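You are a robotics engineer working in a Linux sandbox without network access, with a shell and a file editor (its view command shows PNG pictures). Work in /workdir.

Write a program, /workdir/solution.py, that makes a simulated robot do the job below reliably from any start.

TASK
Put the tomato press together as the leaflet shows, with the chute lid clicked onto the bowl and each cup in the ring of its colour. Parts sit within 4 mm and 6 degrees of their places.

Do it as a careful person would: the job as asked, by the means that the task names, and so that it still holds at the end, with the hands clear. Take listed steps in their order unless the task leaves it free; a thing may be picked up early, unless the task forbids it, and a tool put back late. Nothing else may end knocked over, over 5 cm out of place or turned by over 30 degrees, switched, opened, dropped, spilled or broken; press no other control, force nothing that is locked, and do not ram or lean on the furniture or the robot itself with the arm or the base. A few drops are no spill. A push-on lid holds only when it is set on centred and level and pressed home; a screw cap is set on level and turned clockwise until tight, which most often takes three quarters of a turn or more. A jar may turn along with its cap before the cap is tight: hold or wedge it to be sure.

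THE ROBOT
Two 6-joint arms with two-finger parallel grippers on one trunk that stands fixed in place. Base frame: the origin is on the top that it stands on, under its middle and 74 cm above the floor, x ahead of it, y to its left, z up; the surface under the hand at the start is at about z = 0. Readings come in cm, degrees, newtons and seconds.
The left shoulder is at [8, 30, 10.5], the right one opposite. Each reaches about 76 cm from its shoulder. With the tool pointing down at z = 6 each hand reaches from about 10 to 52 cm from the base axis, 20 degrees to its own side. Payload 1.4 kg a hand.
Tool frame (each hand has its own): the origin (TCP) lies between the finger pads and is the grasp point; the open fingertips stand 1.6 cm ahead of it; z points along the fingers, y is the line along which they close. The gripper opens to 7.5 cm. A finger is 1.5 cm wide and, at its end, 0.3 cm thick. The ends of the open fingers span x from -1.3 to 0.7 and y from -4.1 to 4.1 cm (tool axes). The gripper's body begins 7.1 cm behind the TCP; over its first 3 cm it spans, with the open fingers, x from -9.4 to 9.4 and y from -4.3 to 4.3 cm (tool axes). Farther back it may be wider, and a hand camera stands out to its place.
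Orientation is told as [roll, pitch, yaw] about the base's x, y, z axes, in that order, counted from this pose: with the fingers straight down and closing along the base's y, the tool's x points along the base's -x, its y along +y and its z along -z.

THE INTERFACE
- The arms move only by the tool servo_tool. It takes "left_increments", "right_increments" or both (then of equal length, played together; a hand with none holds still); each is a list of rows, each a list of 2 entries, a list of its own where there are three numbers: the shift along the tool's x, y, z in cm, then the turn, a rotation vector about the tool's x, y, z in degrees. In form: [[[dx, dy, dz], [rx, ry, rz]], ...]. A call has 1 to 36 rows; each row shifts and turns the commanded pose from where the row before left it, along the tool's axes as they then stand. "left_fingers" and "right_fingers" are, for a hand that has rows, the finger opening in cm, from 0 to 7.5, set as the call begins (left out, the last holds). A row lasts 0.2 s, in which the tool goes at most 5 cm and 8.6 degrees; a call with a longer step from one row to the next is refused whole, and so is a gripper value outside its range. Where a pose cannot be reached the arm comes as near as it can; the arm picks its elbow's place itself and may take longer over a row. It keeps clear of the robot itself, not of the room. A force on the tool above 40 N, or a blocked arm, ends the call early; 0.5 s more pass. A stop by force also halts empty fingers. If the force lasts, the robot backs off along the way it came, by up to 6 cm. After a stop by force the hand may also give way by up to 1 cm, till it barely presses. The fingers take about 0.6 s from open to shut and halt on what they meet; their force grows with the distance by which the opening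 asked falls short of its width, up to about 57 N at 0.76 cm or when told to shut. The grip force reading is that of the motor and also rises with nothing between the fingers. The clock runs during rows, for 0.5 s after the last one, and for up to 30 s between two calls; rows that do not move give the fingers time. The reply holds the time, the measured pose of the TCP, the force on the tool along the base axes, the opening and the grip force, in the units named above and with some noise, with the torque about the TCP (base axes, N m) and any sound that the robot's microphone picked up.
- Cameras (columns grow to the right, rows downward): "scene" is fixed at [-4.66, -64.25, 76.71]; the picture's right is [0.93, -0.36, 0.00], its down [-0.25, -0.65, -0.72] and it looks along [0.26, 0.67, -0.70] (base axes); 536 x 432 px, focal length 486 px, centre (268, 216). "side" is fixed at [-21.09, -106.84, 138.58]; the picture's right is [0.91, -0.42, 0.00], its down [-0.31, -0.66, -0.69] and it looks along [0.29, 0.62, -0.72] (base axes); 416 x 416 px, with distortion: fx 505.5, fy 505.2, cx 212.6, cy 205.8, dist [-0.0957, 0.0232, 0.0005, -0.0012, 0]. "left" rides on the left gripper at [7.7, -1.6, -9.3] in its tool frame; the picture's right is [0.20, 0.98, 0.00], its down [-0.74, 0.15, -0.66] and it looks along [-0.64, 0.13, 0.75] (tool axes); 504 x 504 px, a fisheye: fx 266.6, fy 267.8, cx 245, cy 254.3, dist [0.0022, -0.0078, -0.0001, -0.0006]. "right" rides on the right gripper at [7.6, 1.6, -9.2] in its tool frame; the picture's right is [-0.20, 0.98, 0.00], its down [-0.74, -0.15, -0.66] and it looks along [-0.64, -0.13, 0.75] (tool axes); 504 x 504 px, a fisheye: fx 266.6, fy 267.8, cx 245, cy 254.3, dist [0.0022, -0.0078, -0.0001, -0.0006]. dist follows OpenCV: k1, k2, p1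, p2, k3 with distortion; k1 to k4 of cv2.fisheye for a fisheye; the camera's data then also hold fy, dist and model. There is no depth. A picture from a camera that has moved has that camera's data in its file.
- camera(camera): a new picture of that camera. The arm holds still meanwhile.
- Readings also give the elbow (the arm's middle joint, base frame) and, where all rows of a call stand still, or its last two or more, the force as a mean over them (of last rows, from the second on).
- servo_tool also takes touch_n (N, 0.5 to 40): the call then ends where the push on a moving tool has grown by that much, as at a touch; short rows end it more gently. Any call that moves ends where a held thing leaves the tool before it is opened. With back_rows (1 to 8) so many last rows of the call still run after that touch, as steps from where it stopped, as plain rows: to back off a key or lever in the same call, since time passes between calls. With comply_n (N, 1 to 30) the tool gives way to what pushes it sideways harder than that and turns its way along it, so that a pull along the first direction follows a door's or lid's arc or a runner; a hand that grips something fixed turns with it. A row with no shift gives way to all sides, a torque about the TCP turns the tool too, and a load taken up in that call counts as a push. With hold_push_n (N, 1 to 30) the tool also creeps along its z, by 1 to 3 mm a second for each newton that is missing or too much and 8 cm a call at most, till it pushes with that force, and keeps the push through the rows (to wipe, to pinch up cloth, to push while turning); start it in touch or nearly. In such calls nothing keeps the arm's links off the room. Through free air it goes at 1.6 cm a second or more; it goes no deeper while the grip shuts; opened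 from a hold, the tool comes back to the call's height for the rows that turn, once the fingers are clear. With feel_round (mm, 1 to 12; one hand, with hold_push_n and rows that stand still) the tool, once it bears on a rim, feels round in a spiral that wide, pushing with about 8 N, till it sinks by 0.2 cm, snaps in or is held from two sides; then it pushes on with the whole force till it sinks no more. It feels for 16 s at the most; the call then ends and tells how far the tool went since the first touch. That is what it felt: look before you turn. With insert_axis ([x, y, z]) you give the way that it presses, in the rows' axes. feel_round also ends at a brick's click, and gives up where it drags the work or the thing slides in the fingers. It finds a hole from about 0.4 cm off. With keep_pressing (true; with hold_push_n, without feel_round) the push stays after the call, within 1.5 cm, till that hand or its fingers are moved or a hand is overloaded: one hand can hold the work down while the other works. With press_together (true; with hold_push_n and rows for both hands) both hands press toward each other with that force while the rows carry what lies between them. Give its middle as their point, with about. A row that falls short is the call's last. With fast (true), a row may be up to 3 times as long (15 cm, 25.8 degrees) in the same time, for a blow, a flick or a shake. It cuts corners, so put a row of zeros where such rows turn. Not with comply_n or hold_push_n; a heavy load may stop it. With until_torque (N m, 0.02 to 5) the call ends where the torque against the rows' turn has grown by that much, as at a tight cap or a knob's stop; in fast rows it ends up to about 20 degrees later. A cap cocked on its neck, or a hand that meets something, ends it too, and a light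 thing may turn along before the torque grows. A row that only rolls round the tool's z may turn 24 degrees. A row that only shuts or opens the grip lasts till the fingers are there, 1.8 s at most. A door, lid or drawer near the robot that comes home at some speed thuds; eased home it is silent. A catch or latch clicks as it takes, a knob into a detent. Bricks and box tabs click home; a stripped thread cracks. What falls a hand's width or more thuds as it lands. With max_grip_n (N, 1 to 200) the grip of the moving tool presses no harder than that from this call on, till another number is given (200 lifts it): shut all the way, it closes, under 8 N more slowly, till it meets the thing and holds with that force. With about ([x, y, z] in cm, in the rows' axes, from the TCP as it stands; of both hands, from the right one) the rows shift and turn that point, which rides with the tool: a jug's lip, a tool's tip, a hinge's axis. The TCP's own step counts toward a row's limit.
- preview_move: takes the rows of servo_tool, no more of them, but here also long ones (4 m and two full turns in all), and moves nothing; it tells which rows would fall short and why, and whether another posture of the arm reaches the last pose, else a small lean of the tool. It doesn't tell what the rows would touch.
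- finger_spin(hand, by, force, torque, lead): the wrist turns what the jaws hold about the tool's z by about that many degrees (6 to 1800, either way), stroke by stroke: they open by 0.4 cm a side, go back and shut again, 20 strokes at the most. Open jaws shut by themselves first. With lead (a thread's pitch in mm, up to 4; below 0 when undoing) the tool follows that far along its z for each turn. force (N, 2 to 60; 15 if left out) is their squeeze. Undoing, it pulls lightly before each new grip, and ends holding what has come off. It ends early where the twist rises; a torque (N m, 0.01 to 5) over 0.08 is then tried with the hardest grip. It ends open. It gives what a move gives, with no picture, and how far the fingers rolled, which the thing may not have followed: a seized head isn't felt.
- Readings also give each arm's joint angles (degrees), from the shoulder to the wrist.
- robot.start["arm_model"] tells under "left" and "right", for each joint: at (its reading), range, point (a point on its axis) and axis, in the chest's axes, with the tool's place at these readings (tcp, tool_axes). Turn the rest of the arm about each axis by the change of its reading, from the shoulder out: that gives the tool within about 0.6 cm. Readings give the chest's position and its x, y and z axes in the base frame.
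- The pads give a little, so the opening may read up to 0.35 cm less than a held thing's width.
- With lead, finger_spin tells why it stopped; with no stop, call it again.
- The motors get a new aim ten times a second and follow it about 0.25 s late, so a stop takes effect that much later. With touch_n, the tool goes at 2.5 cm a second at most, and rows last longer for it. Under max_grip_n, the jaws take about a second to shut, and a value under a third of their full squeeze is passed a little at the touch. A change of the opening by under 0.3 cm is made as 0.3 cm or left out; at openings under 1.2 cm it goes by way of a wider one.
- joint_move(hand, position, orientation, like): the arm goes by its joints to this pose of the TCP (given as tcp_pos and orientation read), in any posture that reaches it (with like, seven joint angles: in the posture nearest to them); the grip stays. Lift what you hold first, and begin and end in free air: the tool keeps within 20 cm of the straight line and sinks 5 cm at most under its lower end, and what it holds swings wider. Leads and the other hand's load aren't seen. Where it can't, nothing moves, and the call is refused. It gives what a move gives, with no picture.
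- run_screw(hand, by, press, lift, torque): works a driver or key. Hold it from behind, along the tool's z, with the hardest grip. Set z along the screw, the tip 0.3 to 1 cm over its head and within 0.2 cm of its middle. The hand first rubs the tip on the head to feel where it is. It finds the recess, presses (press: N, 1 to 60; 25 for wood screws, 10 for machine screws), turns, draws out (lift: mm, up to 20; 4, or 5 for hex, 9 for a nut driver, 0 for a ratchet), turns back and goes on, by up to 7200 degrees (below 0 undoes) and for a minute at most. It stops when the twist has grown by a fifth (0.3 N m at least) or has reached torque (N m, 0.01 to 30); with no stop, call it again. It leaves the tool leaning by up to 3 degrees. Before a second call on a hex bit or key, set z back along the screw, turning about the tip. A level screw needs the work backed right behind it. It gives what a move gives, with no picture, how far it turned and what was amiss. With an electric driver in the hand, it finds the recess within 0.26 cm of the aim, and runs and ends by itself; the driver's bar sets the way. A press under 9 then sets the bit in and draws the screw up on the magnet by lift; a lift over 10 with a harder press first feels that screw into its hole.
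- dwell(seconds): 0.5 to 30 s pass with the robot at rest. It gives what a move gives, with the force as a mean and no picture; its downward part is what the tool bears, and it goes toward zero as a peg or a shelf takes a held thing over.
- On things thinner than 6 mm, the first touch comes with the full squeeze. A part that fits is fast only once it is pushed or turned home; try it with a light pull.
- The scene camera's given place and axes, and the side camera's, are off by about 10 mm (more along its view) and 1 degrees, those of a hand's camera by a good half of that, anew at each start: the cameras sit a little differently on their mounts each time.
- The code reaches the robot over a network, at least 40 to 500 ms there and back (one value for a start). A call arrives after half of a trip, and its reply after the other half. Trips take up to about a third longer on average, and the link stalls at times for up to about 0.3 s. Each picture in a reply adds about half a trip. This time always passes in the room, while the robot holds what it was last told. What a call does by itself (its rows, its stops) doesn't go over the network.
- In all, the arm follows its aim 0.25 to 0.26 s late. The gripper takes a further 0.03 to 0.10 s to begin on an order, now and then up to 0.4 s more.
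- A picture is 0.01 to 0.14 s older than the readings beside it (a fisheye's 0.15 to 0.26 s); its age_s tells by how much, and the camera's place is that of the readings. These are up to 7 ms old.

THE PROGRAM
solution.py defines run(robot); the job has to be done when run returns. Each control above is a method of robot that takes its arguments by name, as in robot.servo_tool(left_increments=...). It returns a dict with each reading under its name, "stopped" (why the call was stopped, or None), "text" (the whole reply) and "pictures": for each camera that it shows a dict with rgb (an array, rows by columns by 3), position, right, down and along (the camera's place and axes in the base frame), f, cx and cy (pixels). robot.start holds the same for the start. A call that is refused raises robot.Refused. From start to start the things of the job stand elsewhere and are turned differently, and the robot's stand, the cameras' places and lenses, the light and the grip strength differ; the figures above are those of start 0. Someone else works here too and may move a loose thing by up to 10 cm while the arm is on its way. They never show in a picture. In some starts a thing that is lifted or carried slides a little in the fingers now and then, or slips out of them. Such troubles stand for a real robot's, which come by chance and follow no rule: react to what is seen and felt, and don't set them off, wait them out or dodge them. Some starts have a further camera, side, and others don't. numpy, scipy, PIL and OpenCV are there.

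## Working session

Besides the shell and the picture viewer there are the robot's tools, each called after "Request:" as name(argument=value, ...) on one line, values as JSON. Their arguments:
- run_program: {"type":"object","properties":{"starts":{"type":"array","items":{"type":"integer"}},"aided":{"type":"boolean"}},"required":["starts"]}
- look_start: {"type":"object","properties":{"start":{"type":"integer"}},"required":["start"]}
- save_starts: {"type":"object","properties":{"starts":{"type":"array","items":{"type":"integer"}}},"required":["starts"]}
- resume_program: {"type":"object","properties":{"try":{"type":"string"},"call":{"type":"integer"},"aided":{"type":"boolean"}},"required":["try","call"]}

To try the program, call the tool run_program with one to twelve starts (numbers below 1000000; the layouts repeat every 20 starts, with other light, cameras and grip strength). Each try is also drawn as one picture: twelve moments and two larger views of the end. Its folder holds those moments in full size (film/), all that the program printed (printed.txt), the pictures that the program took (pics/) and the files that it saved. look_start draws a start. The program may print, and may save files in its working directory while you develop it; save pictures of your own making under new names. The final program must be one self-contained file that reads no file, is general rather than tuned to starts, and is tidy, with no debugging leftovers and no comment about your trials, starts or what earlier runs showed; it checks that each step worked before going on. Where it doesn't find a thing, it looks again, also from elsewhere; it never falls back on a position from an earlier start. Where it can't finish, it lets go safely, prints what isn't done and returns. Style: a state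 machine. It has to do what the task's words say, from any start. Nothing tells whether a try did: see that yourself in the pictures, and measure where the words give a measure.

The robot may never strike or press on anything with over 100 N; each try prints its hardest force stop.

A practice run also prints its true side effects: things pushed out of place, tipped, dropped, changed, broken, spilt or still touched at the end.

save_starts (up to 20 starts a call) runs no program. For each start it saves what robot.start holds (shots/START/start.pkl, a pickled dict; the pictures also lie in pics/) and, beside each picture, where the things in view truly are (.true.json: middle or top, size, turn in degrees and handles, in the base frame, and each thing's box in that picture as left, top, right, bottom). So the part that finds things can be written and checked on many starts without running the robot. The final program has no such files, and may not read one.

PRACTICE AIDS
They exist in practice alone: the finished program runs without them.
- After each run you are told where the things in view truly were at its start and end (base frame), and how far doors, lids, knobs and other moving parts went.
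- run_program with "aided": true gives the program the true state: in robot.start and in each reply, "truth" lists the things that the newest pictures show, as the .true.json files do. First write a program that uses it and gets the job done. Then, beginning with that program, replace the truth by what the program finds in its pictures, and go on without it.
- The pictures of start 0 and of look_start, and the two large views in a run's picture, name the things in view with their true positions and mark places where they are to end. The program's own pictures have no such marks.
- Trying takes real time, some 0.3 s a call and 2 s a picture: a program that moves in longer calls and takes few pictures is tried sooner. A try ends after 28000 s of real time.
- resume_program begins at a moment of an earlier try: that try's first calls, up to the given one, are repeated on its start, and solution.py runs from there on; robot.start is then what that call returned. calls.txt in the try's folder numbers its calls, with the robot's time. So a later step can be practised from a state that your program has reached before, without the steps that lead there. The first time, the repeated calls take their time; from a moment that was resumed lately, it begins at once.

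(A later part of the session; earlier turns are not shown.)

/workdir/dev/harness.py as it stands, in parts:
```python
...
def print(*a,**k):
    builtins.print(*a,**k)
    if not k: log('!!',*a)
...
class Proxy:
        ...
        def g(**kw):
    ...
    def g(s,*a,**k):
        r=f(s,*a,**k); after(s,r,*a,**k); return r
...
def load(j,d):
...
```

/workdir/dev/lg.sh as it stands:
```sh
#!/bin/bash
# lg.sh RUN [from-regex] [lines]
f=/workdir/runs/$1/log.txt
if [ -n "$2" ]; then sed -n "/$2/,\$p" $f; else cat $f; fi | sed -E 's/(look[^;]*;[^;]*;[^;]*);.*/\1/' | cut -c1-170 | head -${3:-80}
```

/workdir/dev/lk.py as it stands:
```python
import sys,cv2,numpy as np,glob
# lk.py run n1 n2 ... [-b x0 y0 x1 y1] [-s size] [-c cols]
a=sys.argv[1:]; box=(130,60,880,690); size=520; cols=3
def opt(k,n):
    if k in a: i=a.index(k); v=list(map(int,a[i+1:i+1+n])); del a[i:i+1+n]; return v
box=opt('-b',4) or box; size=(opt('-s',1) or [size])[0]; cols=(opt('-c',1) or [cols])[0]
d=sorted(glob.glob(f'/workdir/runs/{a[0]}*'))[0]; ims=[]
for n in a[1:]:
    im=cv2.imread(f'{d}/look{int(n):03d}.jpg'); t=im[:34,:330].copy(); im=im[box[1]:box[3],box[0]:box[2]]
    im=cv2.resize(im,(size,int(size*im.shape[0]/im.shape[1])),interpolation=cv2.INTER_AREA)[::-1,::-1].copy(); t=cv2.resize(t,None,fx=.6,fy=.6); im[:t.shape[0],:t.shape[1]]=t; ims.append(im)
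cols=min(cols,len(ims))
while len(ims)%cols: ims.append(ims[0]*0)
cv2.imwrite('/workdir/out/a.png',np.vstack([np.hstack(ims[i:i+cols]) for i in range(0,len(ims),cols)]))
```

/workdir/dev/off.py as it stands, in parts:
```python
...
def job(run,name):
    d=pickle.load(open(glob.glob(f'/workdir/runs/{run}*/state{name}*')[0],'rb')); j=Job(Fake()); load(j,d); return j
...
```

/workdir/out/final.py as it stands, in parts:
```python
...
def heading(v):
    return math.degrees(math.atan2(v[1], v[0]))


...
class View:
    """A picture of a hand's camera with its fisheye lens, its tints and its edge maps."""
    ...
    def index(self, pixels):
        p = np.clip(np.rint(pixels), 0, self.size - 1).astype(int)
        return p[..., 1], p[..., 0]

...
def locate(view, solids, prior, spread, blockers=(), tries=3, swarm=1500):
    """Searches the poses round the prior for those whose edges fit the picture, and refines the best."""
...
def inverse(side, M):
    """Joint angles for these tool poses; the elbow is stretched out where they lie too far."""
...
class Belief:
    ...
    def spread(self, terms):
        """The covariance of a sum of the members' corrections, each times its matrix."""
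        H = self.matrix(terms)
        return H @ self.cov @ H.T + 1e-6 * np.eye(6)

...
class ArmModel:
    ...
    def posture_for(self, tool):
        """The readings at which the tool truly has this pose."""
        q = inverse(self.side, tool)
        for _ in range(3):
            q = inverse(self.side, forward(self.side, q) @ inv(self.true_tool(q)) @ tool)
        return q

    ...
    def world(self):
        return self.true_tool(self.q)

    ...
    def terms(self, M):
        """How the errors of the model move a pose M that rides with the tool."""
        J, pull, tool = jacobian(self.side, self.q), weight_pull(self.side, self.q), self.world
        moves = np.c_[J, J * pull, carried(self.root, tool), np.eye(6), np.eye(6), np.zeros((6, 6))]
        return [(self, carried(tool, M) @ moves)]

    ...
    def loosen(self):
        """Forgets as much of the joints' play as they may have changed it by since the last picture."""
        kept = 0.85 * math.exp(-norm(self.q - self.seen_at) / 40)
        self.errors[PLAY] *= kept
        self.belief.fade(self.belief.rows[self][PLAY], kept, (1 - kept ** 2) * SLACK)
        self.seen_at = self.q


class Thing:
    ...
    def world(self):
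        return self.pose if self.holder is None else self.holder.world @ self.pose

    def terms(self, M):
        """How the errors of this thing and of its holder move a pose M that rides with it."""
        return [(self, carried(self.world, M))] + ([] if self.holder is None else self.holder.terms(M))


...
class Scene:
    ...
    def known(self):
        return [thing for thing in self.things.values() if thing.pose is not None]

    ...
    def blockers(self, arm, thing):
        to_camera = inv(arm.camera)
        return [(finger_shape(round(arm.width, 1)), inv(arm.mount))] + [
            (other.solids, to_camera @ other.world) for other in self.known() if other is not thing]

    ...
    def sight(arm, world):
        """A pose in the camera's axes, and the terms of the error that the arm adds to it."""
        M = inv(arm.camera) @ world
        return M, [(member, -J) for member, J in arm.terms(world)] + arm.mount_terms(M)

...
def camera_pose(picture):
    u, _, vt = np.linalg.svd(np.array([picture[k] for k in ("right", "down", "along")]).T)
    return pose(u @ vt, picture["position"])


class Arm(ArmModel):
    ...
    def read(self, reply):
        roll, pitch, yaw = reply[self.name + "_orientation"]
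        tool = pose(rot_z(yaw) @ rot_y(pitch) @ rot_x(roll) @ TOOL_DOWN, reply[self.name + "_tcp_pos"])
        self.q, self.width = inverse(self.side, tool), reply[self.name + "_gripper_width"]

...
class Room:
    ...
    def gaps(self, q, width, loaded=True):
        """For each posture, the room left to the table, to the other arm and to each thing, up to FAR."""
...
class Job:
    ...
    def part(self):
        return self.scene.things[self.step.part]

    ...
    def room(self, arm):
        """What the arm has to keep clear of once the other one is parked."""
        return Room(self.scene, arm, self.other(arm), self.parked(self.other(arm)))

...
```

```bash
cd /workdir; python dev/lk.py 013_start10 21 22 23 24 -b 330 380 700 750 -s 480 -c 2; dev/lg.sh 013_start16 '^choose.*seal' 95
```

```text
choose #98 seal 416s
  plan right tilt 14 drop 0.3 cost 18.1
reach #98 seal 417s
    move#100 r n40 err -0.02 -0.06 0.06 dq 0.2 F [-5.8, -5.4, -1.0] w 5.72
  look25#101 r True seal 0.87/106 d0.15 a0.2; green cup 0.83/30 d0.04 a0.1; base 0.83/145 d0.20 a0.5
     truth -17.57 -4.88 1.00 [0.4, 1.6] tilt 0 yaw 175.0 | est -17.50 -5.04 0.98 yaw -149
  plan right tilt 14 drop 0.3 cost 18.4
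grasp #101 seal 432s
    move#102 r n4 err -0.01 -0.03 -0.02 dq 0.1 F [0.5, -0.1, 2.1] w 5.72
  look26#103 r True seal 0.83/107 d0.11 a0.1; green cup 0.80/21 d0.03 a0.1; base 0.82/96 d0.06 a0.1
     truth -17.57 -4.88 1.00 [0.4, 1.6] tilt 0 yaw 175.0 | est -17.50 -5.03 0.98 yaw -149
    move#104 r n3 err 0.03 -0.05 0.11 dq 0.3 F [0.2, 0.1, 3.1] w 5.72
    move#105 r n4 err 0.19 0.08 0.18 dq 0.7 F [1.1, -0.3, 2.1] w 5.72 push 0
    move#106 r n2 err 0.29 0.10 0.13 dq 0.4 F [5.3, 4.0, 1.1] w 5.72
    move#107 r n2 err 0.20 0.09 0.10 dq 0.4 F [6.3, 3.0, 2.6] w 5.72
    fingers 4.20 -> 4.26 1.1
    move#109 r n5 err -0.29 -0.23 -0.08 dq 0.7 F [-0.2, -1.0, -2.5] w 4.24
  look27#110 r True seal 0.73/106 d1.67 a3.4; base 0.82/90 d0.08 a0.1; cage 0.74/456 d0.04 a0.1
     inhand 0.26 -0.34 -1.58 -1.40 -3.37 -0.51 | off seat -17.50 -5.53 -9.82 tilt 3.3 yaw -149.2
     truth -17.30 -5.30 1.00 [0.4, 1.6] tilt 0 yaw 176.0 | est -17.47 -5.52 1.18 yaw -149
lost #110 seal 454s
    fingers 5.74 -> 5.75 0.0
  look28#112 r None green cup 0.79/25 d0.06 a0.0; base 0.79/87 d0.02 a0.1; cage 0.74/451 d0.05 a0.0
     truth -17.30 -5.30 1.00 [0.4, 1.6] tilt 0 yaw 176.0 | est -17.22 -5.43 0.93 yaw -149
!! seal: it isn't in the fingers
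seek #112 seal 459s
    find seal True 37.74 -9.97 0.28
choose #112 seal 460s
  plan right tilt 14 drop 0.3 cost 24.5
reach #112 seal 461s
    move#114 r n46 err 0.06 -0.24 -0.03 dq 0.3 F [-6.1, -3.2, -1.6] w 5.75
  look29#115 r True seal 0.85/106 d1.21 a0.1; seal 0.84/98 d0.25 a0.3; green cup 0.96/42 d0.24 a0.3
     truth -17.30 -5.30 1.00 [0.4, 1.6] tilt 0 yaw 176.0 | est -17.31 -5.45 0.97 yaw -165
    move#117 r n42 err 0.03 0.20 0.05 dq 0.5 F [-3.1, -3.7, -1.7] w 5.75
  plan right tilt 14 drop 0.3 cost 21.9
grasp #117 seal 487s
    move#118 r n4 err 0.05 -0.03 -0.13 dq 0.4 F [-0.8, 0.2, 2.4] w 5.75
  look30#119 r True seal 0.83/107 d0.29 a0.2; base 0.88/69 d0.04 a0.1; cage 0.76/443 d0.05 a0.1
     truth -17.30 -5.30 1.00 [0.4, 1.6] tilt 0 yaw 176.0 | est -17.29 -5.44 0.97 yaw -165
    move#120 r n2 err -0.12 0.04 -0.03 dq 0.4 F [-0.4, 0.3, 2.1] w 5.75
    move#121 r n4 err -0.05 0.01 0.06 dq 0.4 F [-1.5, 0.5, 2.2] w 5.75 push 0
    fingers 4.20 -> 4.16 0.7
    move#123 r n5 err -0.14 -0.03 -0.01 dq 0.3 F [0.0, 0.3, -2.7] w 4.16
  look31#124 r True seal 0.78/105 d0.05 a1.6; green cup 0.75/25 d0.07 a0.2; base 0.79/64 d0.04 a0.1
     inhand -0.02 0.01 0.02 1.16 -1.22 -0.42 | off seat -17.12 -5.60 -8.10 tilt 1.8 yaw -166.0
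     truth -17.22 -5.51 2.90 [2.3, 3.6] tilt 0 yaw 175.0 | est -17.11 -5.58 2.89 yaw -166
carry #124 seal 504s
    move#125 r n35 err 0.20 0.14 -0.14 dq 0.7 F [-5.0, -0.2, -3.1] w 4.16
  look32#126 r True seal 0.74/104 d0.05 a0.7; green cup 0.78/67 d0.27 a0.3; red cup 0.73/53 d0.13 a0.2
     inhand 0.02 0.02 0.03 1.34 -1.84 -0.29 | off seat -0.15 0.11 6.80 tilt 0.2 yaw -99.6
     truth -0.18 0.22 17.90 [17.2, 18.6] tilt 2 yaw -119.0 | est -0.15 0.11 17.80 yaw -100
  plan right tilt 14 drop 0.3 cost 21.9
enter #126 seal 520s
    move#127 r n3 err 0.06 0.08 0.10 dq 0.5 F [6.2, 1.0, 3.3] w 4.16
    move#128 r n6 err -0.08 -0.03 0.11 dq 0.4 F [6.7, 1.6, 2.1] w 4.29
  look33#129 r True seal 0.82/73 d0.55 a1.7; green cup 0.81/72 d0.19 a0.3; red cup 0.83/60 d0.13 a0.3
     inhand 0.46 0.13 0.33 1.77 -3.52 0.21 | off seat 0.04 -0.48 2.52 tilt 1.9 yaw -99.9
     truth 0.01 0.01 13.30 [12.6, 14.0] tilt 2 yaw -119.0 | est 0.04 -0.46 13.52 yaw -100
    move#130 r n3 err 0.01 0.18 0.02 dq 0.5 F [6.4, 0.8, 2.9] w 4.29
    move#131 r n2 err -0.03 -0.02 0.08 dq 0.2 F [7.0, 1.1, 3.1] w 4.29
lower #131 seal 535s
    move#132 r n5 err -0.05 0.06 0.59 dq 0.9 F [2.5, 0.0, 10.2] w 4.26 push 0
    move#133 r n3 err -0.05 -0.02 0.51 dq 0.9 F [0.9, 0.7, 10.7] w 4.26 push 3
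feel #133 seal 541s
    move#134 r n8 err -0.03 0.07 0.32 dq 0.4 F [-5.1, 0.6, 2.1] w 4.24 push 3
    move#135 r n8 err -0.04 0.11 0.32 dq 0.4 F [-6.8, 0.2, 1.2] w 4.24 push 3
    move#136 r n8 err -0.04 0.16 0.30 dq 0.5 F [-7.5, 1.1, 1.3] w 4.24 push 3
    move#137 r n8 err -0.06 0.23 0.30 dq 0.4 F [-6.2, 0.4, 1.3] w 4.24 push 3
    move#138 r n8 err -0.07 0.28 0.29 dq 0.4 F [-6.6, 0.5, 1.9] w 4.24 push 3
    move#139 r n4 err 0.02 0.04 -0.06 dq 0.3 F [-5.9, -1.5, -0.5] w 4.24 push 0
!! seal: it doesn't go onto its seat
enter #139 seal 567s
    move#140 r n2 err -0.04 0.08 -0.04 dq 0.4 F [7.0, 0.7, 2.5] w 4.24
  look34#141 r False seal 0.31/66 d0.13 a0.3 MISS; green cup 0.85/52 d0.12 a0.1; red cup 0.85/52 d0.13 a0.2
     inhand 0.46 0.13 0.33 1.77 -3.52 0.21 | off seat 0.11 0.02 2.12 tilt 0.1 yaw -100.4
     truth 0.04 0.51 13.10 [11.4, 14.7] tilt 21 yaw -126.0 | est 0.11 0.02 13.12 yaw -100
lost #141 seal 572s
    fingers 5.74 -> 5.75 0.0
  look35#143 r None green cup 0.85/53 d0.09 a0.1; red cup 0.85/52 d0.07 a0.1; base 0.80/148 d0.12 a0.1
     truth 0.04 0.41 11.80 [10.2, 13.4] tilt 21 yaw -126.0 | est 0.06 0.06 0.91 yaw -100
!! seal: it isn't in the fingers
seek #143 seal 579s
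    find seal False 
    move#144 r n15 err 0.03 -0.17 0.02 dq 0.6 F [1.9, -0.3, 3.6] w 5.75
  look36#145 r None green cup 0.73/72 d0.13 a0.3; red cup 0.78/73 d0.04 a0.1; base 0.80/224 d0.14 a0.2
    find seal False 
    move#146 r n4 err -0.06 -0.16 -0.02 dq 0.7 F [1.3, -1.4, 3.7] w 5.75
  look37#147 r None green cup 0.71/71 d0.07 a0.1; red cup 0.77/72 d0.02 a0.1; base 0.80/221 d0.09 a0.1
    find seal False 
    move#148 r n15 err -0.06 -0.20 -0.36 dq 0.7 F [0.5, -2.8, -3.5] w 5.75
  look38#149 r None green cup 0.76/69 d0.21 a0.1; red cup 0.83/26 d0.02 a0.1; base 0.82/142 d0.11 a0.1
    find seal False 
    move#150 r n29 err 0.07 -0.29 0.30 dq 0.8 F [0.4, 2.2, -4.1] w 5.75
  look39#151 r None green cup 0.71/28 d0.15 a0.2; red cup 0.78/74 d0.10 a0.3; base 0.81/163 d0.09 a0.2
    find seal False 
```

View /workdir/out/a.png

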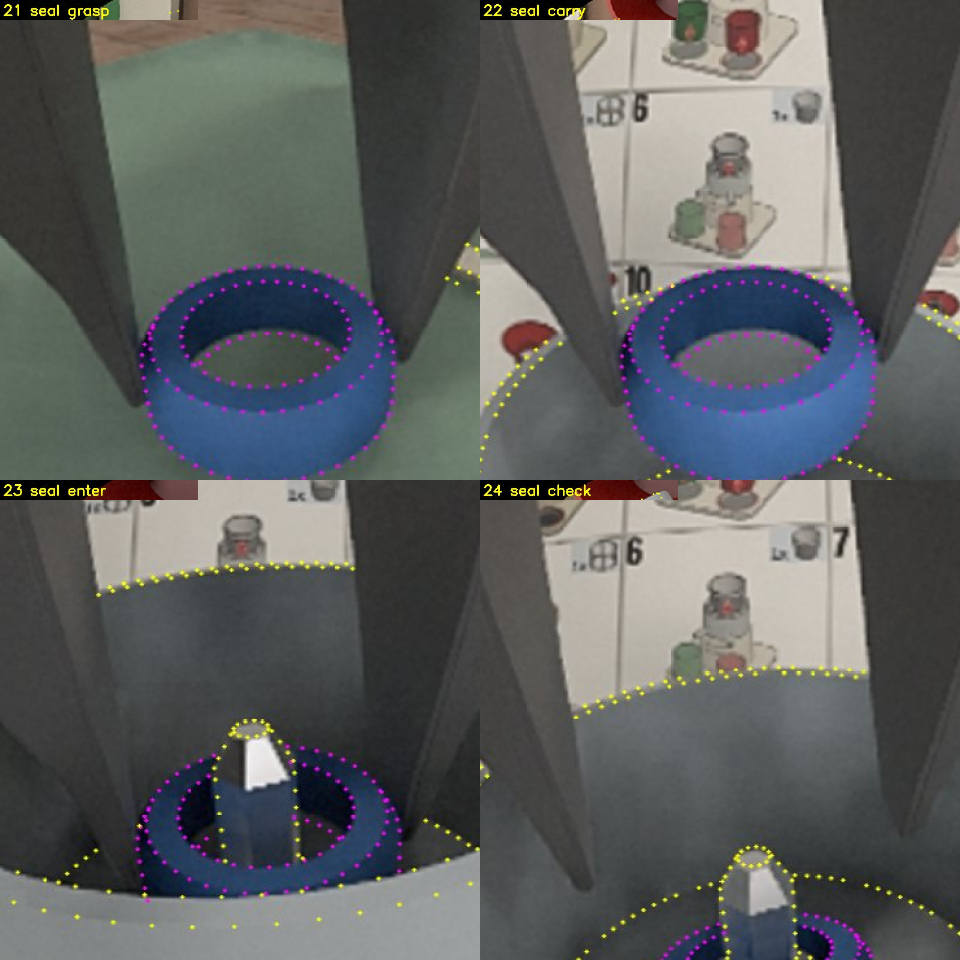

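```bash
cd /workdir; cat dev/off.py; ls runs/013_start10/*.pkl | tail -12; ls runs/013_start10/pics | tail -8; dev/lg.sh 013_start2 '^carry.*seal' 24;  dev/lg.sh 013_start3 '^choose.*seal' 90
```

```text
# offline: load a dumped state
import os,sys; os.makedirs('/tmp/off',exist_ok=True); _cwd=os.getcwd(); os.chdir('/tmp/off')
exec(open('/workdir/dev/harness.py').read()); os.chdir(_cwd)
class Fake:
    def __init__(s): s.start=start(0)
def job(run,name):
    d=pickle.load(open(glob.glob(f'/workdir/runs/{run}*/state{name}*')[0],'rb')); j=Job(Fake()); load(j,d); return j
def pic(run,n):
    f=glob.glob(f'/workdir/runs/{run}*/pics/{n:03d}_*.png')[0]; d=json.load(open(f[:-4]+'.json')); d['rgb']=cv2.imread(f)[:,:,::-1]; return d
runs/013_start10/state075_reach.pkl
runs/013_start10/state077_grasp.pkl
runs/013_start10/state084_carry.pkl
runs/013_start10/state086_enter.pkl
runs/013_start10/state093_lower.pkl
runs/013_start10/state095_release.pkl
runs/013_start10/state097_check.pkl
runs/013_start10/state098_choose.pkl
runs/013_start10/state098_finish.pkl
runs/013_start10/state098_give_up.pkl
runs/013_start10/state098_relay.pkl
runs/013_start10/state099_report.pkl
105_right.json
105_right.png
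107_right.json
107_right.png
111_right.json
111_right.png
121_right.json
121_right.png
carry #82 seal 340s
    move#83 l n30 err -0.08 -0.17 -0.02 dq 0.5 F [-5.6, 5.9, -4.7] w 4.2
  look23#84 l True seal 0.74/97 d0.02 a0.2; green cup 0.59/17 d0.19 a0.1; red cup 0.69/101 d0.32 a0.6
     inhand 0.00 0.02 0.03 1.72 -1.04 1.16 | off seat 0.08 -0.02 6.80 tilt 0.6 yaw 161.0
     truth 0.02 0.11 17.90 [17.2, 18.5] tilt 1 yaw 101.0 | est 0.08 -0.02 17.80 yaw 161
  plan left tilt 22 drop 1.1 cost 13.6
enter #84 seal 357s
    move#85 l n7 err 0.09 0.00 -0.07 dq 0.2 F [5.2, -6.7, 3.0] w 4.33
  look24#86 l True seal 0.51/26 d0.05 a0.0; green cup 0.54/26 d0.14 a0.1; red cup 0.73/114 d0.23 a0.3
     inhand 0.00 0.02 0.04 1.73 -1.02 1.17 | off seat 0.17 -0.01 2.02 tilt 0.1 yaw 160.0
     truth 0.22 0.09 13.10 [12.4, 13.8] tilt 2 yaw 100.0 | est 0.17 -0.01 13.02 yaw 160
    move#87 l n2 err 0.02 -0.12 0.17 dq 0.6 F [4.8, -5.6, 3.0] w 4.33
    move#88 l n2 err -0.03 0.04 -0.13 dq 0.5 F [4.9, -6.7, 2.3] w 4.33
lower #88 seal 373s
    move#89 l n3 err 0.00 -0.02 0.01 dq 0.1 F [3.5, -3.5, 2.3] w 4.33 push 0
release #89 seal 375s
    fingers 5.24 -> 5.24 0.0
    move#91 l n6 err 0.00 0.08 -0.01 dq 1.1 F [-6.2, 5.9, -5.3] w 5.24 push 0
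check #91 seal 379s
  look25#92 l True seal 0.80/27 d0.19 a0.4; green cup 0.73/17 d0.14 a0.0; red cup 0.72/98 d0.05 a0.1
     off seat -0.01 -0.11 0.01 tilt 0.3 yaw 160.0
     truth 0.01 0.01 11.10 [10.5, 11.7] tilt 0 yaw 100.0 | est -0.01 -0.10 11.01 yaw 160
choose #92 cage 382s
  plan left tilt 30 drop 1.1 cost 8.0
choose #82 seal 336s
!! seal: no grip takes it from where it is to its seat
relay #82 seal 337s
choose #82 seal aside 345s
  plan left tilt 0 drop 0.3 cost 13.1
reach #82 seal aside 347s
    move#83 l n19 err 0.00 -0.02 -0.05 dq 0.5 F [2.0, -1.3, 2.4] w 1.91
  look19#84 l True seal 0.89/101 d0.09 a0.2; green cup 0.78/98 d0.20 a0.2; red cup 0.79/28 d0.07 a0.2
     truth -17.66 -14.70 1.00 [0.4, 1.6] tilt 0 yaw 41.0 | est -17.61 -14.84 0.99 yaw -53
  plan left tilt 0 drop 0.3 cost 13.2
grasp #84 seal aside 363s
    move#85 l n4 err -0.06 -0.04 0.08 dq 0.4 F [-0.6, -0.5, 2.3] w 1.91
  look20#86 l True seal 0.81/97 d0.06 a0.1; green cup 0.82/88 d0.12 a0.3; red cup 0.89/18 d0.02 a0.1
     truth -17.66 -14.70 1.00 [0.4, 1.6] tilt 0 yaw 41.0 | est -17.61 -14.83 1.01 yaw -53
    move#87 l n3 err 0.03 0.02 -0.01 dq 0.3 F [0.7, -1.5, 2.7] w 1.91
    move#88 l n4 err -0.05 0.02 0.04 dq 0.3 F [-0.6, 0.0, 1.9] w 1.91 push 0
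    fingers 0.00 -> 0.9 57.6
    move#90 l n5 err -0.23 -0.07 -0.05 dq 0.4 F [-0.2, -0.1, -3.0] w 0.9
  look21#91 l True seal 0.73/94 d0.26 a4.5; green cup 0.81/87 d0.15 a0.1; red cup 0.86/20 d0.05 a0.1
     inhand -0.21 0.16 0.05 0.46 -3.69 0.09 | off seat -40.14 -5.46 2.17 tilt 5.0 yaw -52.6
     truth -17.47 -14.81 3.00 [2.2, 3.8] tilt 4 yaw 45.0 | est -17.43 -14.93 3.01 yaw -53
carry #91 seal aside 383s
    move#93 l n36 err -0.30 -0.27 0.13 dq 0.5 F [-4.6, 7.4, -0.9] w 0.86
  look22#94 l True seal 0.71/93 d0.06 a0.2; base 0.86/23 d0.03 a0.1; funnel 0.73/53 d0.05 a0.3
     inhand -0.22 0.18 0.02 0.37 -3.81 0.08 | off seat 0.26 -0.28 2.61 tilt 0.1 yaw -120.5
     truth 22.97 -9.92 3.60 [2.9, 4.2] tilt 1 yaw -23.0 | est 23.01 -9.80 3.53 yaw -121
  plan left tilt 0 drop 0.3 cost 13.2
enter #94 seal aside 405s
    move#95 l n3 err 0.08 0.04 0.12 dq 0.4 F [1.6, -4.6, 1.9] w 0.86
  look23#96 l True seal 0.71/93 d0.02 a0.3; base 0.88/17 d0.01 a0.0; funnel 0.79/40 d0.04 a0.2
     inhand -0.22 0.18 0.01 0.14 -3.89 0.08 | off seat 0.03 0.14 1.37 tilt 0.1 yaw -119.8
     truth 22.80 -9.51 2.30 [1.6, 3.0] tilt 1 yaw -22.0 | est 22.77 -9.37 2.29 yaw -120
    move#97 l n2 err -0.10 -0.18 0.26 dq 0.4 F [2.3, -3.6, 1.8] w 0.86
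    move#98 l n2 err 0.03 0.05 0.23 dq 0.3 F [-1.6, 2.1, 0.2] w 0.86
    move#99 l n2 err -0.13 -0.09 0.01 dq 0.2 F [-0.7, 2.7, 0.5] w 0.86
    move#100 l n2 err 0.03 0.02 0.06 dq 0.2 F [2.2, -5.0, 0.5] w 0.86
lower #100 seal aside 424s
    move#101 l n3 err -0.03 -0.08 0.18 dq 0.2 F [0.1, 0.1, 2.4] w 0.86 push 0
release #101 seal aside 426s
    fingers 1.50 -> 1.48 0.2
    move#103 l n4 err -0.08 0.15 -0.16 dq 0.3 F [0.0, 0.8, -3.5] w 1.48 push 0
check #103 seal aside 428s
  look24#104 l True seal 0.79/108 d0.14 a1.8; base 0.99/36 d0.08 a0.0; funnel 0.70/33 d0.22 a0.1
     truth 22.71 -9.40 1.00 [0.4, 1.6] tilt 0 yaw -18.0 | est 22.91 -9.26 0.89 yaw -120
choose #104 seal 432s
  plan left tilt 14 drop 0.3 cost 11.8
reach #104 seal 434s
    move#105 l n7 err 0.02 -0.04 -0.04 dq 0.3 F [3.4, -6.3, 1.6] w 5.69
  look25#106 l True seal 0.82/109 d0.12 a0.4; funnel 0.71/28 d0.11 a0.0; lid 0.80/180 d0.09 a0.2
     truth 22.71 -9.40 1.00 [0.4, 1.6] tilt 0 yaw -18.0 | est 22.91 -9.24 0.89 yaw -120
  plan left tilt 14 drop 0.3 cost 11.9
grasp #106 seal 443s
    move#107 l n4 err -0.06 -0.02 0.04 dq 0.2 F [-0.9, 0.4, 2.1] w 5.69
  look26#108 l True seal 0.81/109 d0.05 a0.5; funnel 0.74/27 d0.09 a0.0; lid 0.83/156 d0.09 a0.2
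     truth 22.71 -9.40 1.00 [0.4, 1.6] tilt 0 yaw -18.0 | est 22.89 -9.23 0.91 yaw -120
    move#109 l n3 err -0.10 -0.15 0.05 dq 0.4 F [-0.4, -0.2, 3.6] w 5.69
    move#110 l n2 err 0.01 0.04 -0.01 dq 0.3 F [-4.9, 5.8, -0.5] w 5.69
    move#111 l n4 err -0.09 -0.17 0.11 dq 0.7 F [0.3, -0.3, 2.5] w 5.69 push 0
    move#112 l n2 err 0.10 -0.08 0.14 dq 0.5 F [4.3, -6.2, 1.4] w 5.69
    move#113 l n2 err -0.01 -0.13 0.12 dq 0.4 F [2.4, -2.8, 0.5] w 5.69
    fingers 4.20 -> 4.17 0.5
    move#115 l n5 err -0.08 0.11 -0.24 dq 0.3 F [-0.3, -0.3, -3.6] w 4.21
  look27#116 l True seal 0.72/107 d0.18 a2.6; lid 0.82/181 d0.15 a0.3; auger 0.61/61 d0.04 a0.1
     inhand 0.13 -0.17 0.02 -2.41 -1.29 0.07 | off seat 22.65 -9.24 -8.30 tilt 2.5 yaw -119.7
     truth 22.51 -9.39 2.70 [2.1, 3.3] tilt 1 yaw -18.0 | est 22.67 -9.23 2.70 yaw -120
carry #116 seal 468s
    move#117 l n25 err 0.04 0.19 -0.01 dq 0.3 F [0.7, -0.8, 2.3] w 4.17
  look28#118 l True seal 0.73/106 d0.09 a0.4; green cup 0.92/43 d0.26 a0.1; red cup 0.76/72 d0.23 a0.2
     inhand 0.17 -0.20 0.06 -2.55 -1.68 0.66 | off seat -0.11 -0.10 6.95 tilt 0.3 yaw -69.0
     truth -0.10 -0.09 18.00 [17.3, 18.8] tilt 2 yaw 32.0 | est -0.11 -0.10 17.95 yaw -69
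  plan left tilt 14 drop 0.3 cost 11.9
enter #118 seal 485s
    move#119 l n3 err -0.03 -0.04 0.04 dq 0.2 F [5.7, -2.6, 2.8] w 4.21
    move#120 l n6 err 0.10 0.04 0.06 dq 0.2 F [4.2, -2.3, 1.6] w 4.33
  look29#121 l True seal 0.77/72 d0.68 a1.9; green cup 0.89/38 d0.14 a0.1; red cup 0.80/73 d0.17 a0.8
     inhand 0.56 -0.60 0.45 -4.38 -2.25 1.15 | off seat -0.27 -0.38 2.42 tilt 1.7 yaw -69.1
     truth -0.08 0.21 13.20 [12.4, 13.9] tilt 2 yaw 31.0 | est -0.25 -0.37 13.42 yaw -69
    move#122 l n3 err 0.12 -0.07 0.22 dq 0.7 F [4.1, -2.7, 3.2] w 4.33
    move#123 l n2 err 0.10 -0.04 0.10 dq 0.3 F [4.8, -2.5, 3.1] w 4.33
    move#124 l n2 err 0.09 -0.04 0.10 dq 0.2 F [3.4, -2.5, 1.5] w 4.33
    move#125 l n2 err 0.07 -0.04 0.08 dq 0.1 F [2.9, -3.0, 3.7] w 4.33
lower #125 seal 507s
    move#126 l n5 err 0.10 -0.08 1.28 dq 1.5 F [2.0, -1.7, 10.2] w 4.33 push 0
    move#127 l n5 err 0.07 -0.04 1.11 dq 1.4 F [-1.6, -0.8, 11.8] w 4.33 push 3
feel #127 seal 514s
    move#128 l n8 err -0.06 -0.02 0.25 dq 0.4 F [-3.1, 1.4, 2.8] w 4.33 push 3
    move#129 l n8 err -0.07 0.03 0.12 dq 0.3 F [-4.9, 2.5, 3.3] w 4.33 push 3
    move#130 l n8 err -0.12 0.11 0.09 dq 0.3 F [-5.7, 3.6, 1.5] w 4.33 push 3
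    move#131 l n8 err -0.15 0.15 0.05 dq 0.3 F [-4.2, 3.0, 1.8] w 4.33 push 3
    move#132 l n8 err -0.21 0.21 0.02 dq 0.4 F [-5.6, 2.8, 1.8] w 4.33 push 3
```

```bash
cd /workdir/dev; cat > t17.py <<'EOF'
exec(open('off.py').read())
for run,st,n in (('013_start10','086_enter',89),('013_start16','126_enter',129),('013_start3','118_enter',121),('013_start2','084_enter',86)):
    j=job(run,st); arm=j.arm; part=j.part
    names=sorted(glob.glob(f'/workdir/runs/{run}/pics/*_{arm.name}.png'))
    calls=open(f'/workdir/runs/{run}/calls.txt').read().split('\n')
    if run.endswith('10'): print(calls[:3],[os.path.basename(x) for x in names][:30])
EOF
python t17.py; head -c 600 ../runs/013_start10/calls.txt; grep -n camera ../runs/013_start10/calls.txt | tail -8
```

```text
['1 4.9 s servo_tool', '2 5.9 s joint_move', '3 11.9 s servo_tool'] ['000_right.png', '011_right.png', '018_right.png', '021_right.png', '025_right.png', '028_right.png', '035_right.png', '038_right.png', '040_right.png', '046_right.png', '049_right.png', '051_right.png', '058_right.png', '061_right.png', '063_right.png', '070_right.png', '073_right.png', '075_right.png', '081_right.png', '084_right.png', '087_right.png', '094_right.png', '097_right.png', '099_right.png', '105_right.png', '107_right.png', '111_right.png', '121_right.png']
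1 4.9 s servo_tool
2 5.9 s joint_move
3 11.9 s servo_tool
4 13.6 s joint_move
5 14.8 s servo_tool
6 14.8 s camera
7 26.4 s servo_tool
8 26.4 s camera
9 38.6 s servo_tool
10 38.7 s camera
11 46.2 s servo_tool
12 50.0 s servo_tool
13 50.1 s camera
14 60.2 s servo_tool
15 60.2 s camera
16 71.0 s servo_tool
17 74.5 s servo_tool
18 74.6 s camera
19 78.5 s servo_tool
20 78.5 s camera
21 81.5 s servo_tool
22 83.3 s servo_tool
23 84.5 s servo_tool
24 85.5 s servo_tool
25 87.2 s servo_tool
26 87.3 s camera
27 96.5 s servo_tool
28 96.6 s camera
29 99.0 s servo_tool
30 99.1 s camera
31 101.3 s servo_tool69:69 184.0 s camera
75:75 193.8 s camera
77:77 203.1 s camera
79:79 207.2 s camera
84:84 214.3 s camera
86:86 222.2 s camera
89:89 227.4 s camera
98:98 241.1 s camera
```

```bash
cd /workdir/dev; cat >> off.py <<'EOF'
def shot(run,call):
    d=glob.glob(f'/workdir/runs/{run}*')[0]; cams=[int(l.split()[0]) for l in open(d+'/calls.txt') if 'camera' in l]
    fs=[f for f in sorted(glob.glob(d+'/pics/*.png')) if not os.path.basename(f).startswith('000')]
    f=fs[len(fs)-len(cams)+cams.index(call)]; p=json.load(open(f[:-4]+'.json')); p['rgb']=cv2.imread(f)[:,:,::-1]; return p
def relook(j,run,call):
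    p=shot(run,call); a=j.arm; a.q=inverse(a.side,camera_pose(p)@inv(a.drawn_mount)); a.loosen(); j.view=View(p); return j.view
EOF
cat > t17.py <<'EOF'
exec(open('off.py').read())
for run,st,n,w in (('013_start10','084_carry',86,4.18),('013_start10','086_enter',89,4.29),('013_start16','126_enter',129,4.29),('013_start3','118_enter',121,4.33),('013_start2','084_enter',86,4.33)):
    j=job(run,st); arm=j.arm; part=j.part; view=relook(j,run,n); arm.width=w; sc=j.scene
    (M, terms), blockers = sc.sight(arm, part.world), sc.blockers(arm, part)
    terms += part.terms(part.world); spread = sc.belief.spread(terms) + FIT_FLOOR
    for name,sol in (('squashed',part.solids),('round',part.shape)):
        for sp in (spread,spread+SLID):
            f=locate(view,sol,M,sp,blockers); print(run,n,name,round(f.score,2),round(f.count),gap(M,f.pose))
EOF
python t17.py
```

```text
013_start10 86 squashed 0.75 109 [ 0.03  0.01 -0.    0.11 -0.26  0.32]
013_start10 86 squashed 0.74 109 [ 0.04  0.01  0.01  0.26 -0.51  1.94]
013_start10 86 round 0.58 101 [-0.07 -0.02 -0.08 -0.56  0.7  -0.01]
013_start10 86 round 0.66 101 [-0.35 -0.07 -0.23 -1.42  3.12  0.02]
013_start10 89 squashed 0.65 76 [0.12 0.04 0.08 0.17 0.07 0.32]
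013_start10 89 squashed 0.82 75 [ 0.37  0.1   0.24  0.65 -0.93  0.61]
013_start10 89 round 0.73 69 [-0.    0.01 -0.01 -0.37  0.44 -0.22]
013_start10 89 round 0.8 70 [-0.15 -0.02 -0.08 -1.01  2.64  0.  ]
013_start16 129 squashed 0.68 76 [ 0.1   0.02  0.07  0.03 -0.12  0.11]
013_start16 129 squashed 0.82 73 [ 0.45  0.12  0.29  0.44 -1.67  0.52]
013_start16 129 round 0.79 69 [-0.01 -0.   -0.01 -0.44  0.34 -0.37]
013_start16 129 round 0.85 69 [-0.17 -0.04 -0.08 -1.18  2.1   0.01]
013_start3 121 squashed 0.54 73 [ 0.03 -0.06  0.06 -0.02  0.21 -0.24]
013_start3 121 squashed 0.77 72 [ 0.4  -0.42  0.36 -1.84 -0.57  0.49]
013_start3 121 round 0.7 67 [ 0.01 -0.02  0.02  0.3   0.4  -0.21]
013_start3 121 round 0.75 68 [-0.05  0.02  0.    1.23  1.92 -0.  ]
013_start2 86 squashed 0.51 26 [-0.   -0.01  0.05  0.    0.04  0.02]
013_start2 86 squashed 0.54 26 [ 0.08  0.12  0.13  1.87  0.68 -0.29]
013_start2 86 round 0.55 24 [-0.02 -0.    0.03 -0.01  0.1   0.13]
013_start2 86 round 0.56 25 [ 0.03  0.03  0.04 -0.37  1.78 -0.02]
```

```bash
cd /workdir; for r in 2 3 10 16; do echo == $r; grep -A3 -E '^check' runs/013_start$r/log.txt | grep -E 'check|off seat|truth' | cut -c1-150 | paste - - - | sed -E 's/ +/ /g'; done; dev/lg.sh 013_start2 '^enter.*auger' 75
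```

```text
== 2
check #31 red cup 146s	 off seat 0.16 -0.03 0.07 tilt 0.6 yaw -60.1	 truth 5.77 -9.32 4.00 [0.5, 7.5] tilt 0 yaw 29.0 | est 5.92 -9.43 4.02 yaw -60
check #51 green cup 220s	 off seat 0.17 -0.10 0.13 tilt 0.8 yaw -20.0	check #72 bowl 306s
 off seat 0.01 -0.01 0.05 tilt 0.4 yaw -0.3	 truth 0.08 -0.40 13.10 [10.0, 16.2] tilt 0 yaw -1.0 | est -0.01 -0.47 13.05 yaw -0	check #91 seal 379s
 off seat -0.01 -0.11 0.01 tilt 0.3 yaw 160.0	 truth 0.01 0.01 11.10 [10.5, 11.7] tilt 0 yaw 100.0 | est -0.01 -0.10 11.01 yaw 160	check #111 cage 452s
 off seat 0.03 0.11 0.04 tilt 0.2 yaw -119.8	 truth 0.12 0.10 13.70 [10.5, 16.9] tilt 0 yaw 0.0 | est 0.05 0.05 13.68 yaw -120	check #134 sieve 536s
 off seat -0.17 -0.11 0.01 tilt 0.1 yaw 160.4	 truth -0.10 -0.09 14.30 [10.5, 18.1] tilt 0 yaw 140.0 | est -0.14 -0.15 14.24 yaw 160	check #156 auger 623s
 off seat 0.01 0.02 0.00 tilt 0.5 yaw -60.4	 truth 0.01 0.01 15.60 [11.9, 19.3] tilt 0 yaw -56.0 | est -0.03 0.03 15.45 yaw -60	check #179 lid 702s
 off seat 0.10 -0.03 -0.01 tilt 0.4 yaw -130.1	 truth 0.11 -0.00 19.70 [15.4, 23.9] tilt 0 yaw 19.0 | est 0.13 -0.05 19.56 yaw -130	check #201 funnel 770s
 off seat 0.04 -0.15 0.09 tilt 0.6 yaw 99.9	 truth 0.01 0.01 24.50 [22.7, 26.3] tilt 0 yaw -166.0 | est 0.02 0.02 24.51 yaw -30	check #221 pusher 852s
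 off seat 0.04 0.02 0.02 tilt 1.0 yaw -40.1	 truth 0.01 0.01 23.70 [19.7, 27.6] tilt 0 yaw -96.0 | est 0.13 -0.09 23.64 yaw -170	
== 3
check #35 red cup 164s	 off seat 0.08 -0.04 0.13 tilt 0.2 yaw -69.7	 truth 5.67 -9.31 4.00 [0.5, 7.5] tilt 0 yaw 116.0 | est 5.84 -9.46 4.08 yaw -70
check #59 green cup 257s	 off seat -0.06 -0.06 0.17 tilt 0.2 yaw -130.0	 truth -5.75 -9.21 4.00 [0.5, 7.5] tilt 0 yaw 30.0 | est -5.83 -9.47 4.12 yaw -130
check #81 bowl 333s	 off seat 0.01 0.02 0.06 tilt 0.3 yaw -0.1	 truth 0.08 -0.40 13.10 [10.0, 16.2] tilt 0 yaw -1.0 | est -0.01 -0.43 13.06 yaw -0
check #103 seal aside 428s	 truth 22.71 -9.40 1.00 [0.4, 1.6] tilt 0 yaw -18.0 | est 22.91 -9.26 0.89 yaw -120	
== 10
check #34 red cup 171s	 off seat 0.07 -0.10 0.19 tilt 0.4 yaw -80.1	 truth 5.77 -9.42 4.00 [0.5, 7.5] tilt 0 yaw 155.0 | est 5.84 -9.55 4.14 yaw -80
check #54 green cup 250s	 off seat 0.11 -0.11 0.20 tilt 0.1 yaw -80.0	 truth -5.75 -9.21 4.00 [0.5, 7.5] tilt 0 yaw -128.0 | est -5.66 -9.54 4.15 yaw -80
check #74 bowl 312s	 off seat 0.10 0.01 0.05 tilt 0.1 yaw 0.8	 truth 0.08 -0.40 13.10 [10.0, 16.2] tilt 0 yaw 1.0 | est 0.11 -0.44 13.04 yaw 1
check #97 seal 395s	 off seat -0.04 0.12 0.67 tilt 19.5 yaw -91.0	 truth -0.07 0.31 11.80 [10.3, 13.3] tilt 20 yaw 125.0 | est -0.11 0.31 11.63 yaw -91
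== 16
check #36 red cup 176s	 off seat -0.08 -0.22 0.14 tilt 0.3 yaw -80.1	 truth 5.66 -9.51 4.00 [0.5, 7.5] tilt 0 yaw 1.0 | est 5.68 -9.64 4.09 yaw -80
check #54 green cup 248s	 off seat -0.01 -0.06 0.06 tilt 0.4 yaw -100.0	 truth -5.85 -9.21 4.00 [0.5, 7.5] tilt 0 yaw -72.0 | est -5.77 -9.46 4.01 yaw -100
check #74 bowl aside 332s	 truth -37.14 2.00 3.50 [0.4, 6.6] tilt 0 yaw -1.0 | est -37.18 1.65 3.44 yaw -0	check #97 bowl 413s
 off seat 0.06 0.03 0.03 tilt 0.2 yaw 0.4	 truth -0.01 -0.29 13.10 [10.0, 16.2] tilt 0 yaw -1.0 | est 0.08 -0.42 13.03 yaw 0	
enter #148 auger 593s
    move#149 r n5 err 0.08 -0.16 -0.27 dq 0.4 F [4.7, 5.3, 3.4] w 1.48
    move#150 r n3 err -0.04 0.03 -0.17 dq 0.5 F [5.7, 4.8, 3.7] w 1.48
  look42#151 r False auger 0.49/103 d0.01 a0.2 MISS; green cup 0.63/51 d0.07 a0.2; base 0.75/68 d0.15 a0.1
     inhand 0.25 -0.04 -0.01 -0.97 -3.05 -6.11 | off seat 0.04 0.04 3.25 tilt 0.3 yaw -60.2
     truth 0.02 0.11 18.80 [14.9, 22.7] tilt 3 yaw -55.0 | est 0.03 0.02 18.70 yaw -60
lower #151 auger 605s
    move#152 r n6 err 0.04 -0.13 -0.08 dq 0.2 F [5.1, 4.5, 3.0] w 1.48 push 0
    move#153 r n5 err -0.10 -0.05 0.51 dq 0.6 F [5.1, 4.9, 4.5] w 1.48 push 0
    move#154 r n3 err 0.00 -0.14 0.45 dq 0.6 F [-0.3, 0.8, 8.8] w 1.48 push 3
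release #154 auger 618s
    fingers 2.32 -> 2.28 0.1
    move#156 r n5 err 0.16 0.03 -0.03 dq 0.3 F [-7.4, -4.3, -5.4] w 2.3 push 0
check #156 auger 623s
  look43#157 r True auger 0.63/74 d0.23 a0.8; green cup 0.65/50 d0.29 a0.3; base 0.77/78 d0.11 a0.4
     off seat 0.01 0.02 0.00 tilt 0.5 yaw -60.4
     truth 0.01 0.01 15.60 [11.9, 19.3] tilt 0 yaw -56.0 | est -0.03 0.03 15.45 yaw -60
choose #157 lid 626s
  plan right tilt 40 drop 0.0 cost 2.7
reach #157 lid 628s
    move#158 r n18 err 0.12 -0.03 0.15 dq 0.4 F [4.5, 1.2, 2.1] w 7.07
  look44#159 r True lid 0.67/235 d0.11 a0.2; base 0.87/83 d0.06 a0.2; bowl 0.63/28 d0.11 a0.2
     truth 24.26 2.72 4.70 [0.4, 8.9] tilt 0 yaw -6.0 | est 24.09 2.86 4.60 yaw -156
  plan right tilt 40 drop 0.0 cost 2.7
grasp #159 lid 637s
    move#160 r n4 err -0.02 -0.02 -0.02 dq 0.4 F [0.4, 0.7, 2.8] w 7.07
  look45#161 r True lid 0.64/250 d0.03 a0.4; base 0.86/87 d0.05 a0.1; bowl 0.65/25 d0.08 a0.1
     truth 24.26 2.72 4.70 [0.4, 8.9] tilt 0 yaw -6.0 | est 24.09 2.86 4.57 yaw -156
    move#162 r n3 err -0.01 -0.01 -0.01 dq 0.2 F [0.3, 1.1, 2.9] w 7.07
    move#163 r n7 err 0.04 0.09 -0.02 dq 0.3 F [-0.6, -0.1, 2.5] w 7.07 push 0
    fingers 0.00 -> 4.81 57.0
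    move#165 r n5 err -0.05 -0.08 -0.05 dq 0.5 F [-0.2, 0.6, -4.8] w 4.81
  look46#166 r True lid 0.66/243 d0.12 a0.1; base 0.89/84 d0.07 a0.2; bowl 0.64/19 d0.08 a0.2
     inhand -0.01 0.01 -0.04 -0.04 0.16 -0.07 | off seat 24.07 3.00 -13.12 tilt 0.3 yaw -155.7
     truth 24.26 2.72 6.70 [2.4, 10.9] tilt 0 yaw -6.0 | est 24.11 2.87 6.45 yaw -156
carry #166 lid 655s
    move#167 r n25 err 0.11 0.15 -0.09 dq 0.5 F [-2.2, -3.9, -6.5] w 4.81
  look47#168 r True lid 0.72/242 d0.06 a0.4; bowl 0.81/69 d0.04 a0.0; sieve 0.77/74 d0.03 a0.1
     inhand 0.00 0.04 -0.05 0.15 0.02 -0.08 | off seat -0.10 0.07 6.09 tilt 0.3 yaw -129.7
     truth -0.08 0.21 25.80 [21.5, 30.0] tilt 0 yaw 20.0 | est -0.10 0.05 25.66 yaw -130
  plan right tilt 40 drop 0.0 cost 2.7
enter #168 lid 669s
    move#169 r n3 err 0.05 -0.10 0.00 dq 0.2 F [5.5, 4.8, 6.0] w 4.81
    move#170 r n6 err -0.04 -0.01 0.05 dq 0.2 F [7.5, 4.1, 4.5] w 4.81
  look48#171 r True lid 0.72/242 d0.02 a0.1; base 0.73/32 d0.05 a0.1; bowl 0.73/71 d0.02 a0.1
     inhand 0.01 0.04 -0.05 0.18 -0.03 -0.08 | off seat 0.03 -0.11 1.75 tilt 0.2 yaw -129.8
     truth 0.01 0.01 21.50 [17.2, 25.7] tilt 0 yaw 19.0 | est 0.05 -0.14 21.32 yaw -130
    move#172 r n2 err 0.07 -0.07 0.03 dq 0.1 F [6.1, 4.4, 3.2] w 4.81
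    move#173 r n2 err 0.02 0.04 0.02 dq 0.1 F [-0.5, -0.7, -1.2] w 4.81
lower #173 lid 683s
    move#174 r n5 err 0.03 -0.06 0.08 dq 0.5 F [5.0, 5.3, 3.3] w 4.81 push 0
press #174 lid 686s
    move#175 r n2 err -0.04 -0.14 -0.07 dq 0.3 F [1.8, 1.7, 12.4] w 4.81 push 12
    ## servo_tool {} heard: snap
    move#176 r n2 err -0.07 -0.11 -0.22 dq 0.8 F [-4.3, -4.0, 13.6] w 4.81 push 17
    move#177 r n2 err 0.07 0.06 0.18 dq 0.7 F [-3.2, -3.2, -5.6] w 4.81 push 0
release #177 lid 699s
    fingers 5.66 -> 5.7 0.0
    move#179 r n7 err 0.17 0.03 -0.01 dq 0.5 F [-5.0, -3.9, -5.4] w 5.7 push 0
check #179 lid 702s
  look49#180 r True lid 0.70/248 d0.17 a0.5; base 0.81/19 d0.07 a0.2
     off seat 0.10 -0.03 -0.01 tilt 0.4 yaw -130.1
     truth 0.11 -0.00 19.70 [15.4, 23.9] tilt 0 yaw 19.0 | est 0.13 -0.05 19.56 yaw -130
choose #180 funnel 706s
  plan right tilt 51 drop 0.0 cost 4.7
reach #180 funnel 707s
    move#181 r n26 err 0.02 -0.06 -0.03 dq 0.4 F [-0.2, 1.5, 2.1] w 1.9
  look50#182 r True funnel 0.69/186 d0.08 a0.4
     truth 43.44 3.28 2.20 [0.4, 4.0] tilt 0 yaw 99.0 | est 43.30 3.74 2.05 yaw -125
  plan right tilt 51 drop 0.0 cost 4.7
grasp #182 funnel 717s
    move#183 r n4 err -0.04 -0.02 0.12 dq 0.4 F [-0.9, 1.7, 3.0] w 1.9
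  look51#184 r True funnel 0.68/172 d0.11 a0.4
     truth 43.44 3.28 2.20 [0.4, 4.0] tilt 0 yaw 99.0 | est 43.30 3.74 2.05 yaw -125
    move#185 r n3 err -0.01 -0.07 0.14 dq 0.4 F [0.4, 0.7, 2.6] w 1.9
```

```bash
cd /workdir; python dev/lk.py 013_start16 26 27 -b 200 300 850 950 -s 500 -c 2; cd dev; cat > t18.py <<'EOF'
exec(open('off.py').read())
j=job('013_start16','101_grasp'); 
for n in TRAYS: t=j.scene.things[n]; print(n,t.world[:3,3],heading(t.world[:,0]))
print(j.part.world[:3,3], j.scene.base.world[:3,3]); T=j.part.world@j.plan.grip; print(T)
r=j.room(j.arm); g=r.gaps(j.arm.posture_for(T)[None],5.74); print(dict(zip(['table','arm','mast']+[t.name for t in j.scene.known()],g[0].round(2))))
EOF
python t18.py
```

```text
green tray [40.32  2.87 -0.  ] 92.69842184397649Traceback (most recent call last):
  File "/workdir/dev/t18.py", line 3, in <module>
    for n in TRAYS: t=j.scene.things[n]; print(n,t.world[:3,3],heading(t.world[:,0]))
                                                 ~~~~~~~^^^^^^
TypeError: 'NoneType' object is not subscriptable
```

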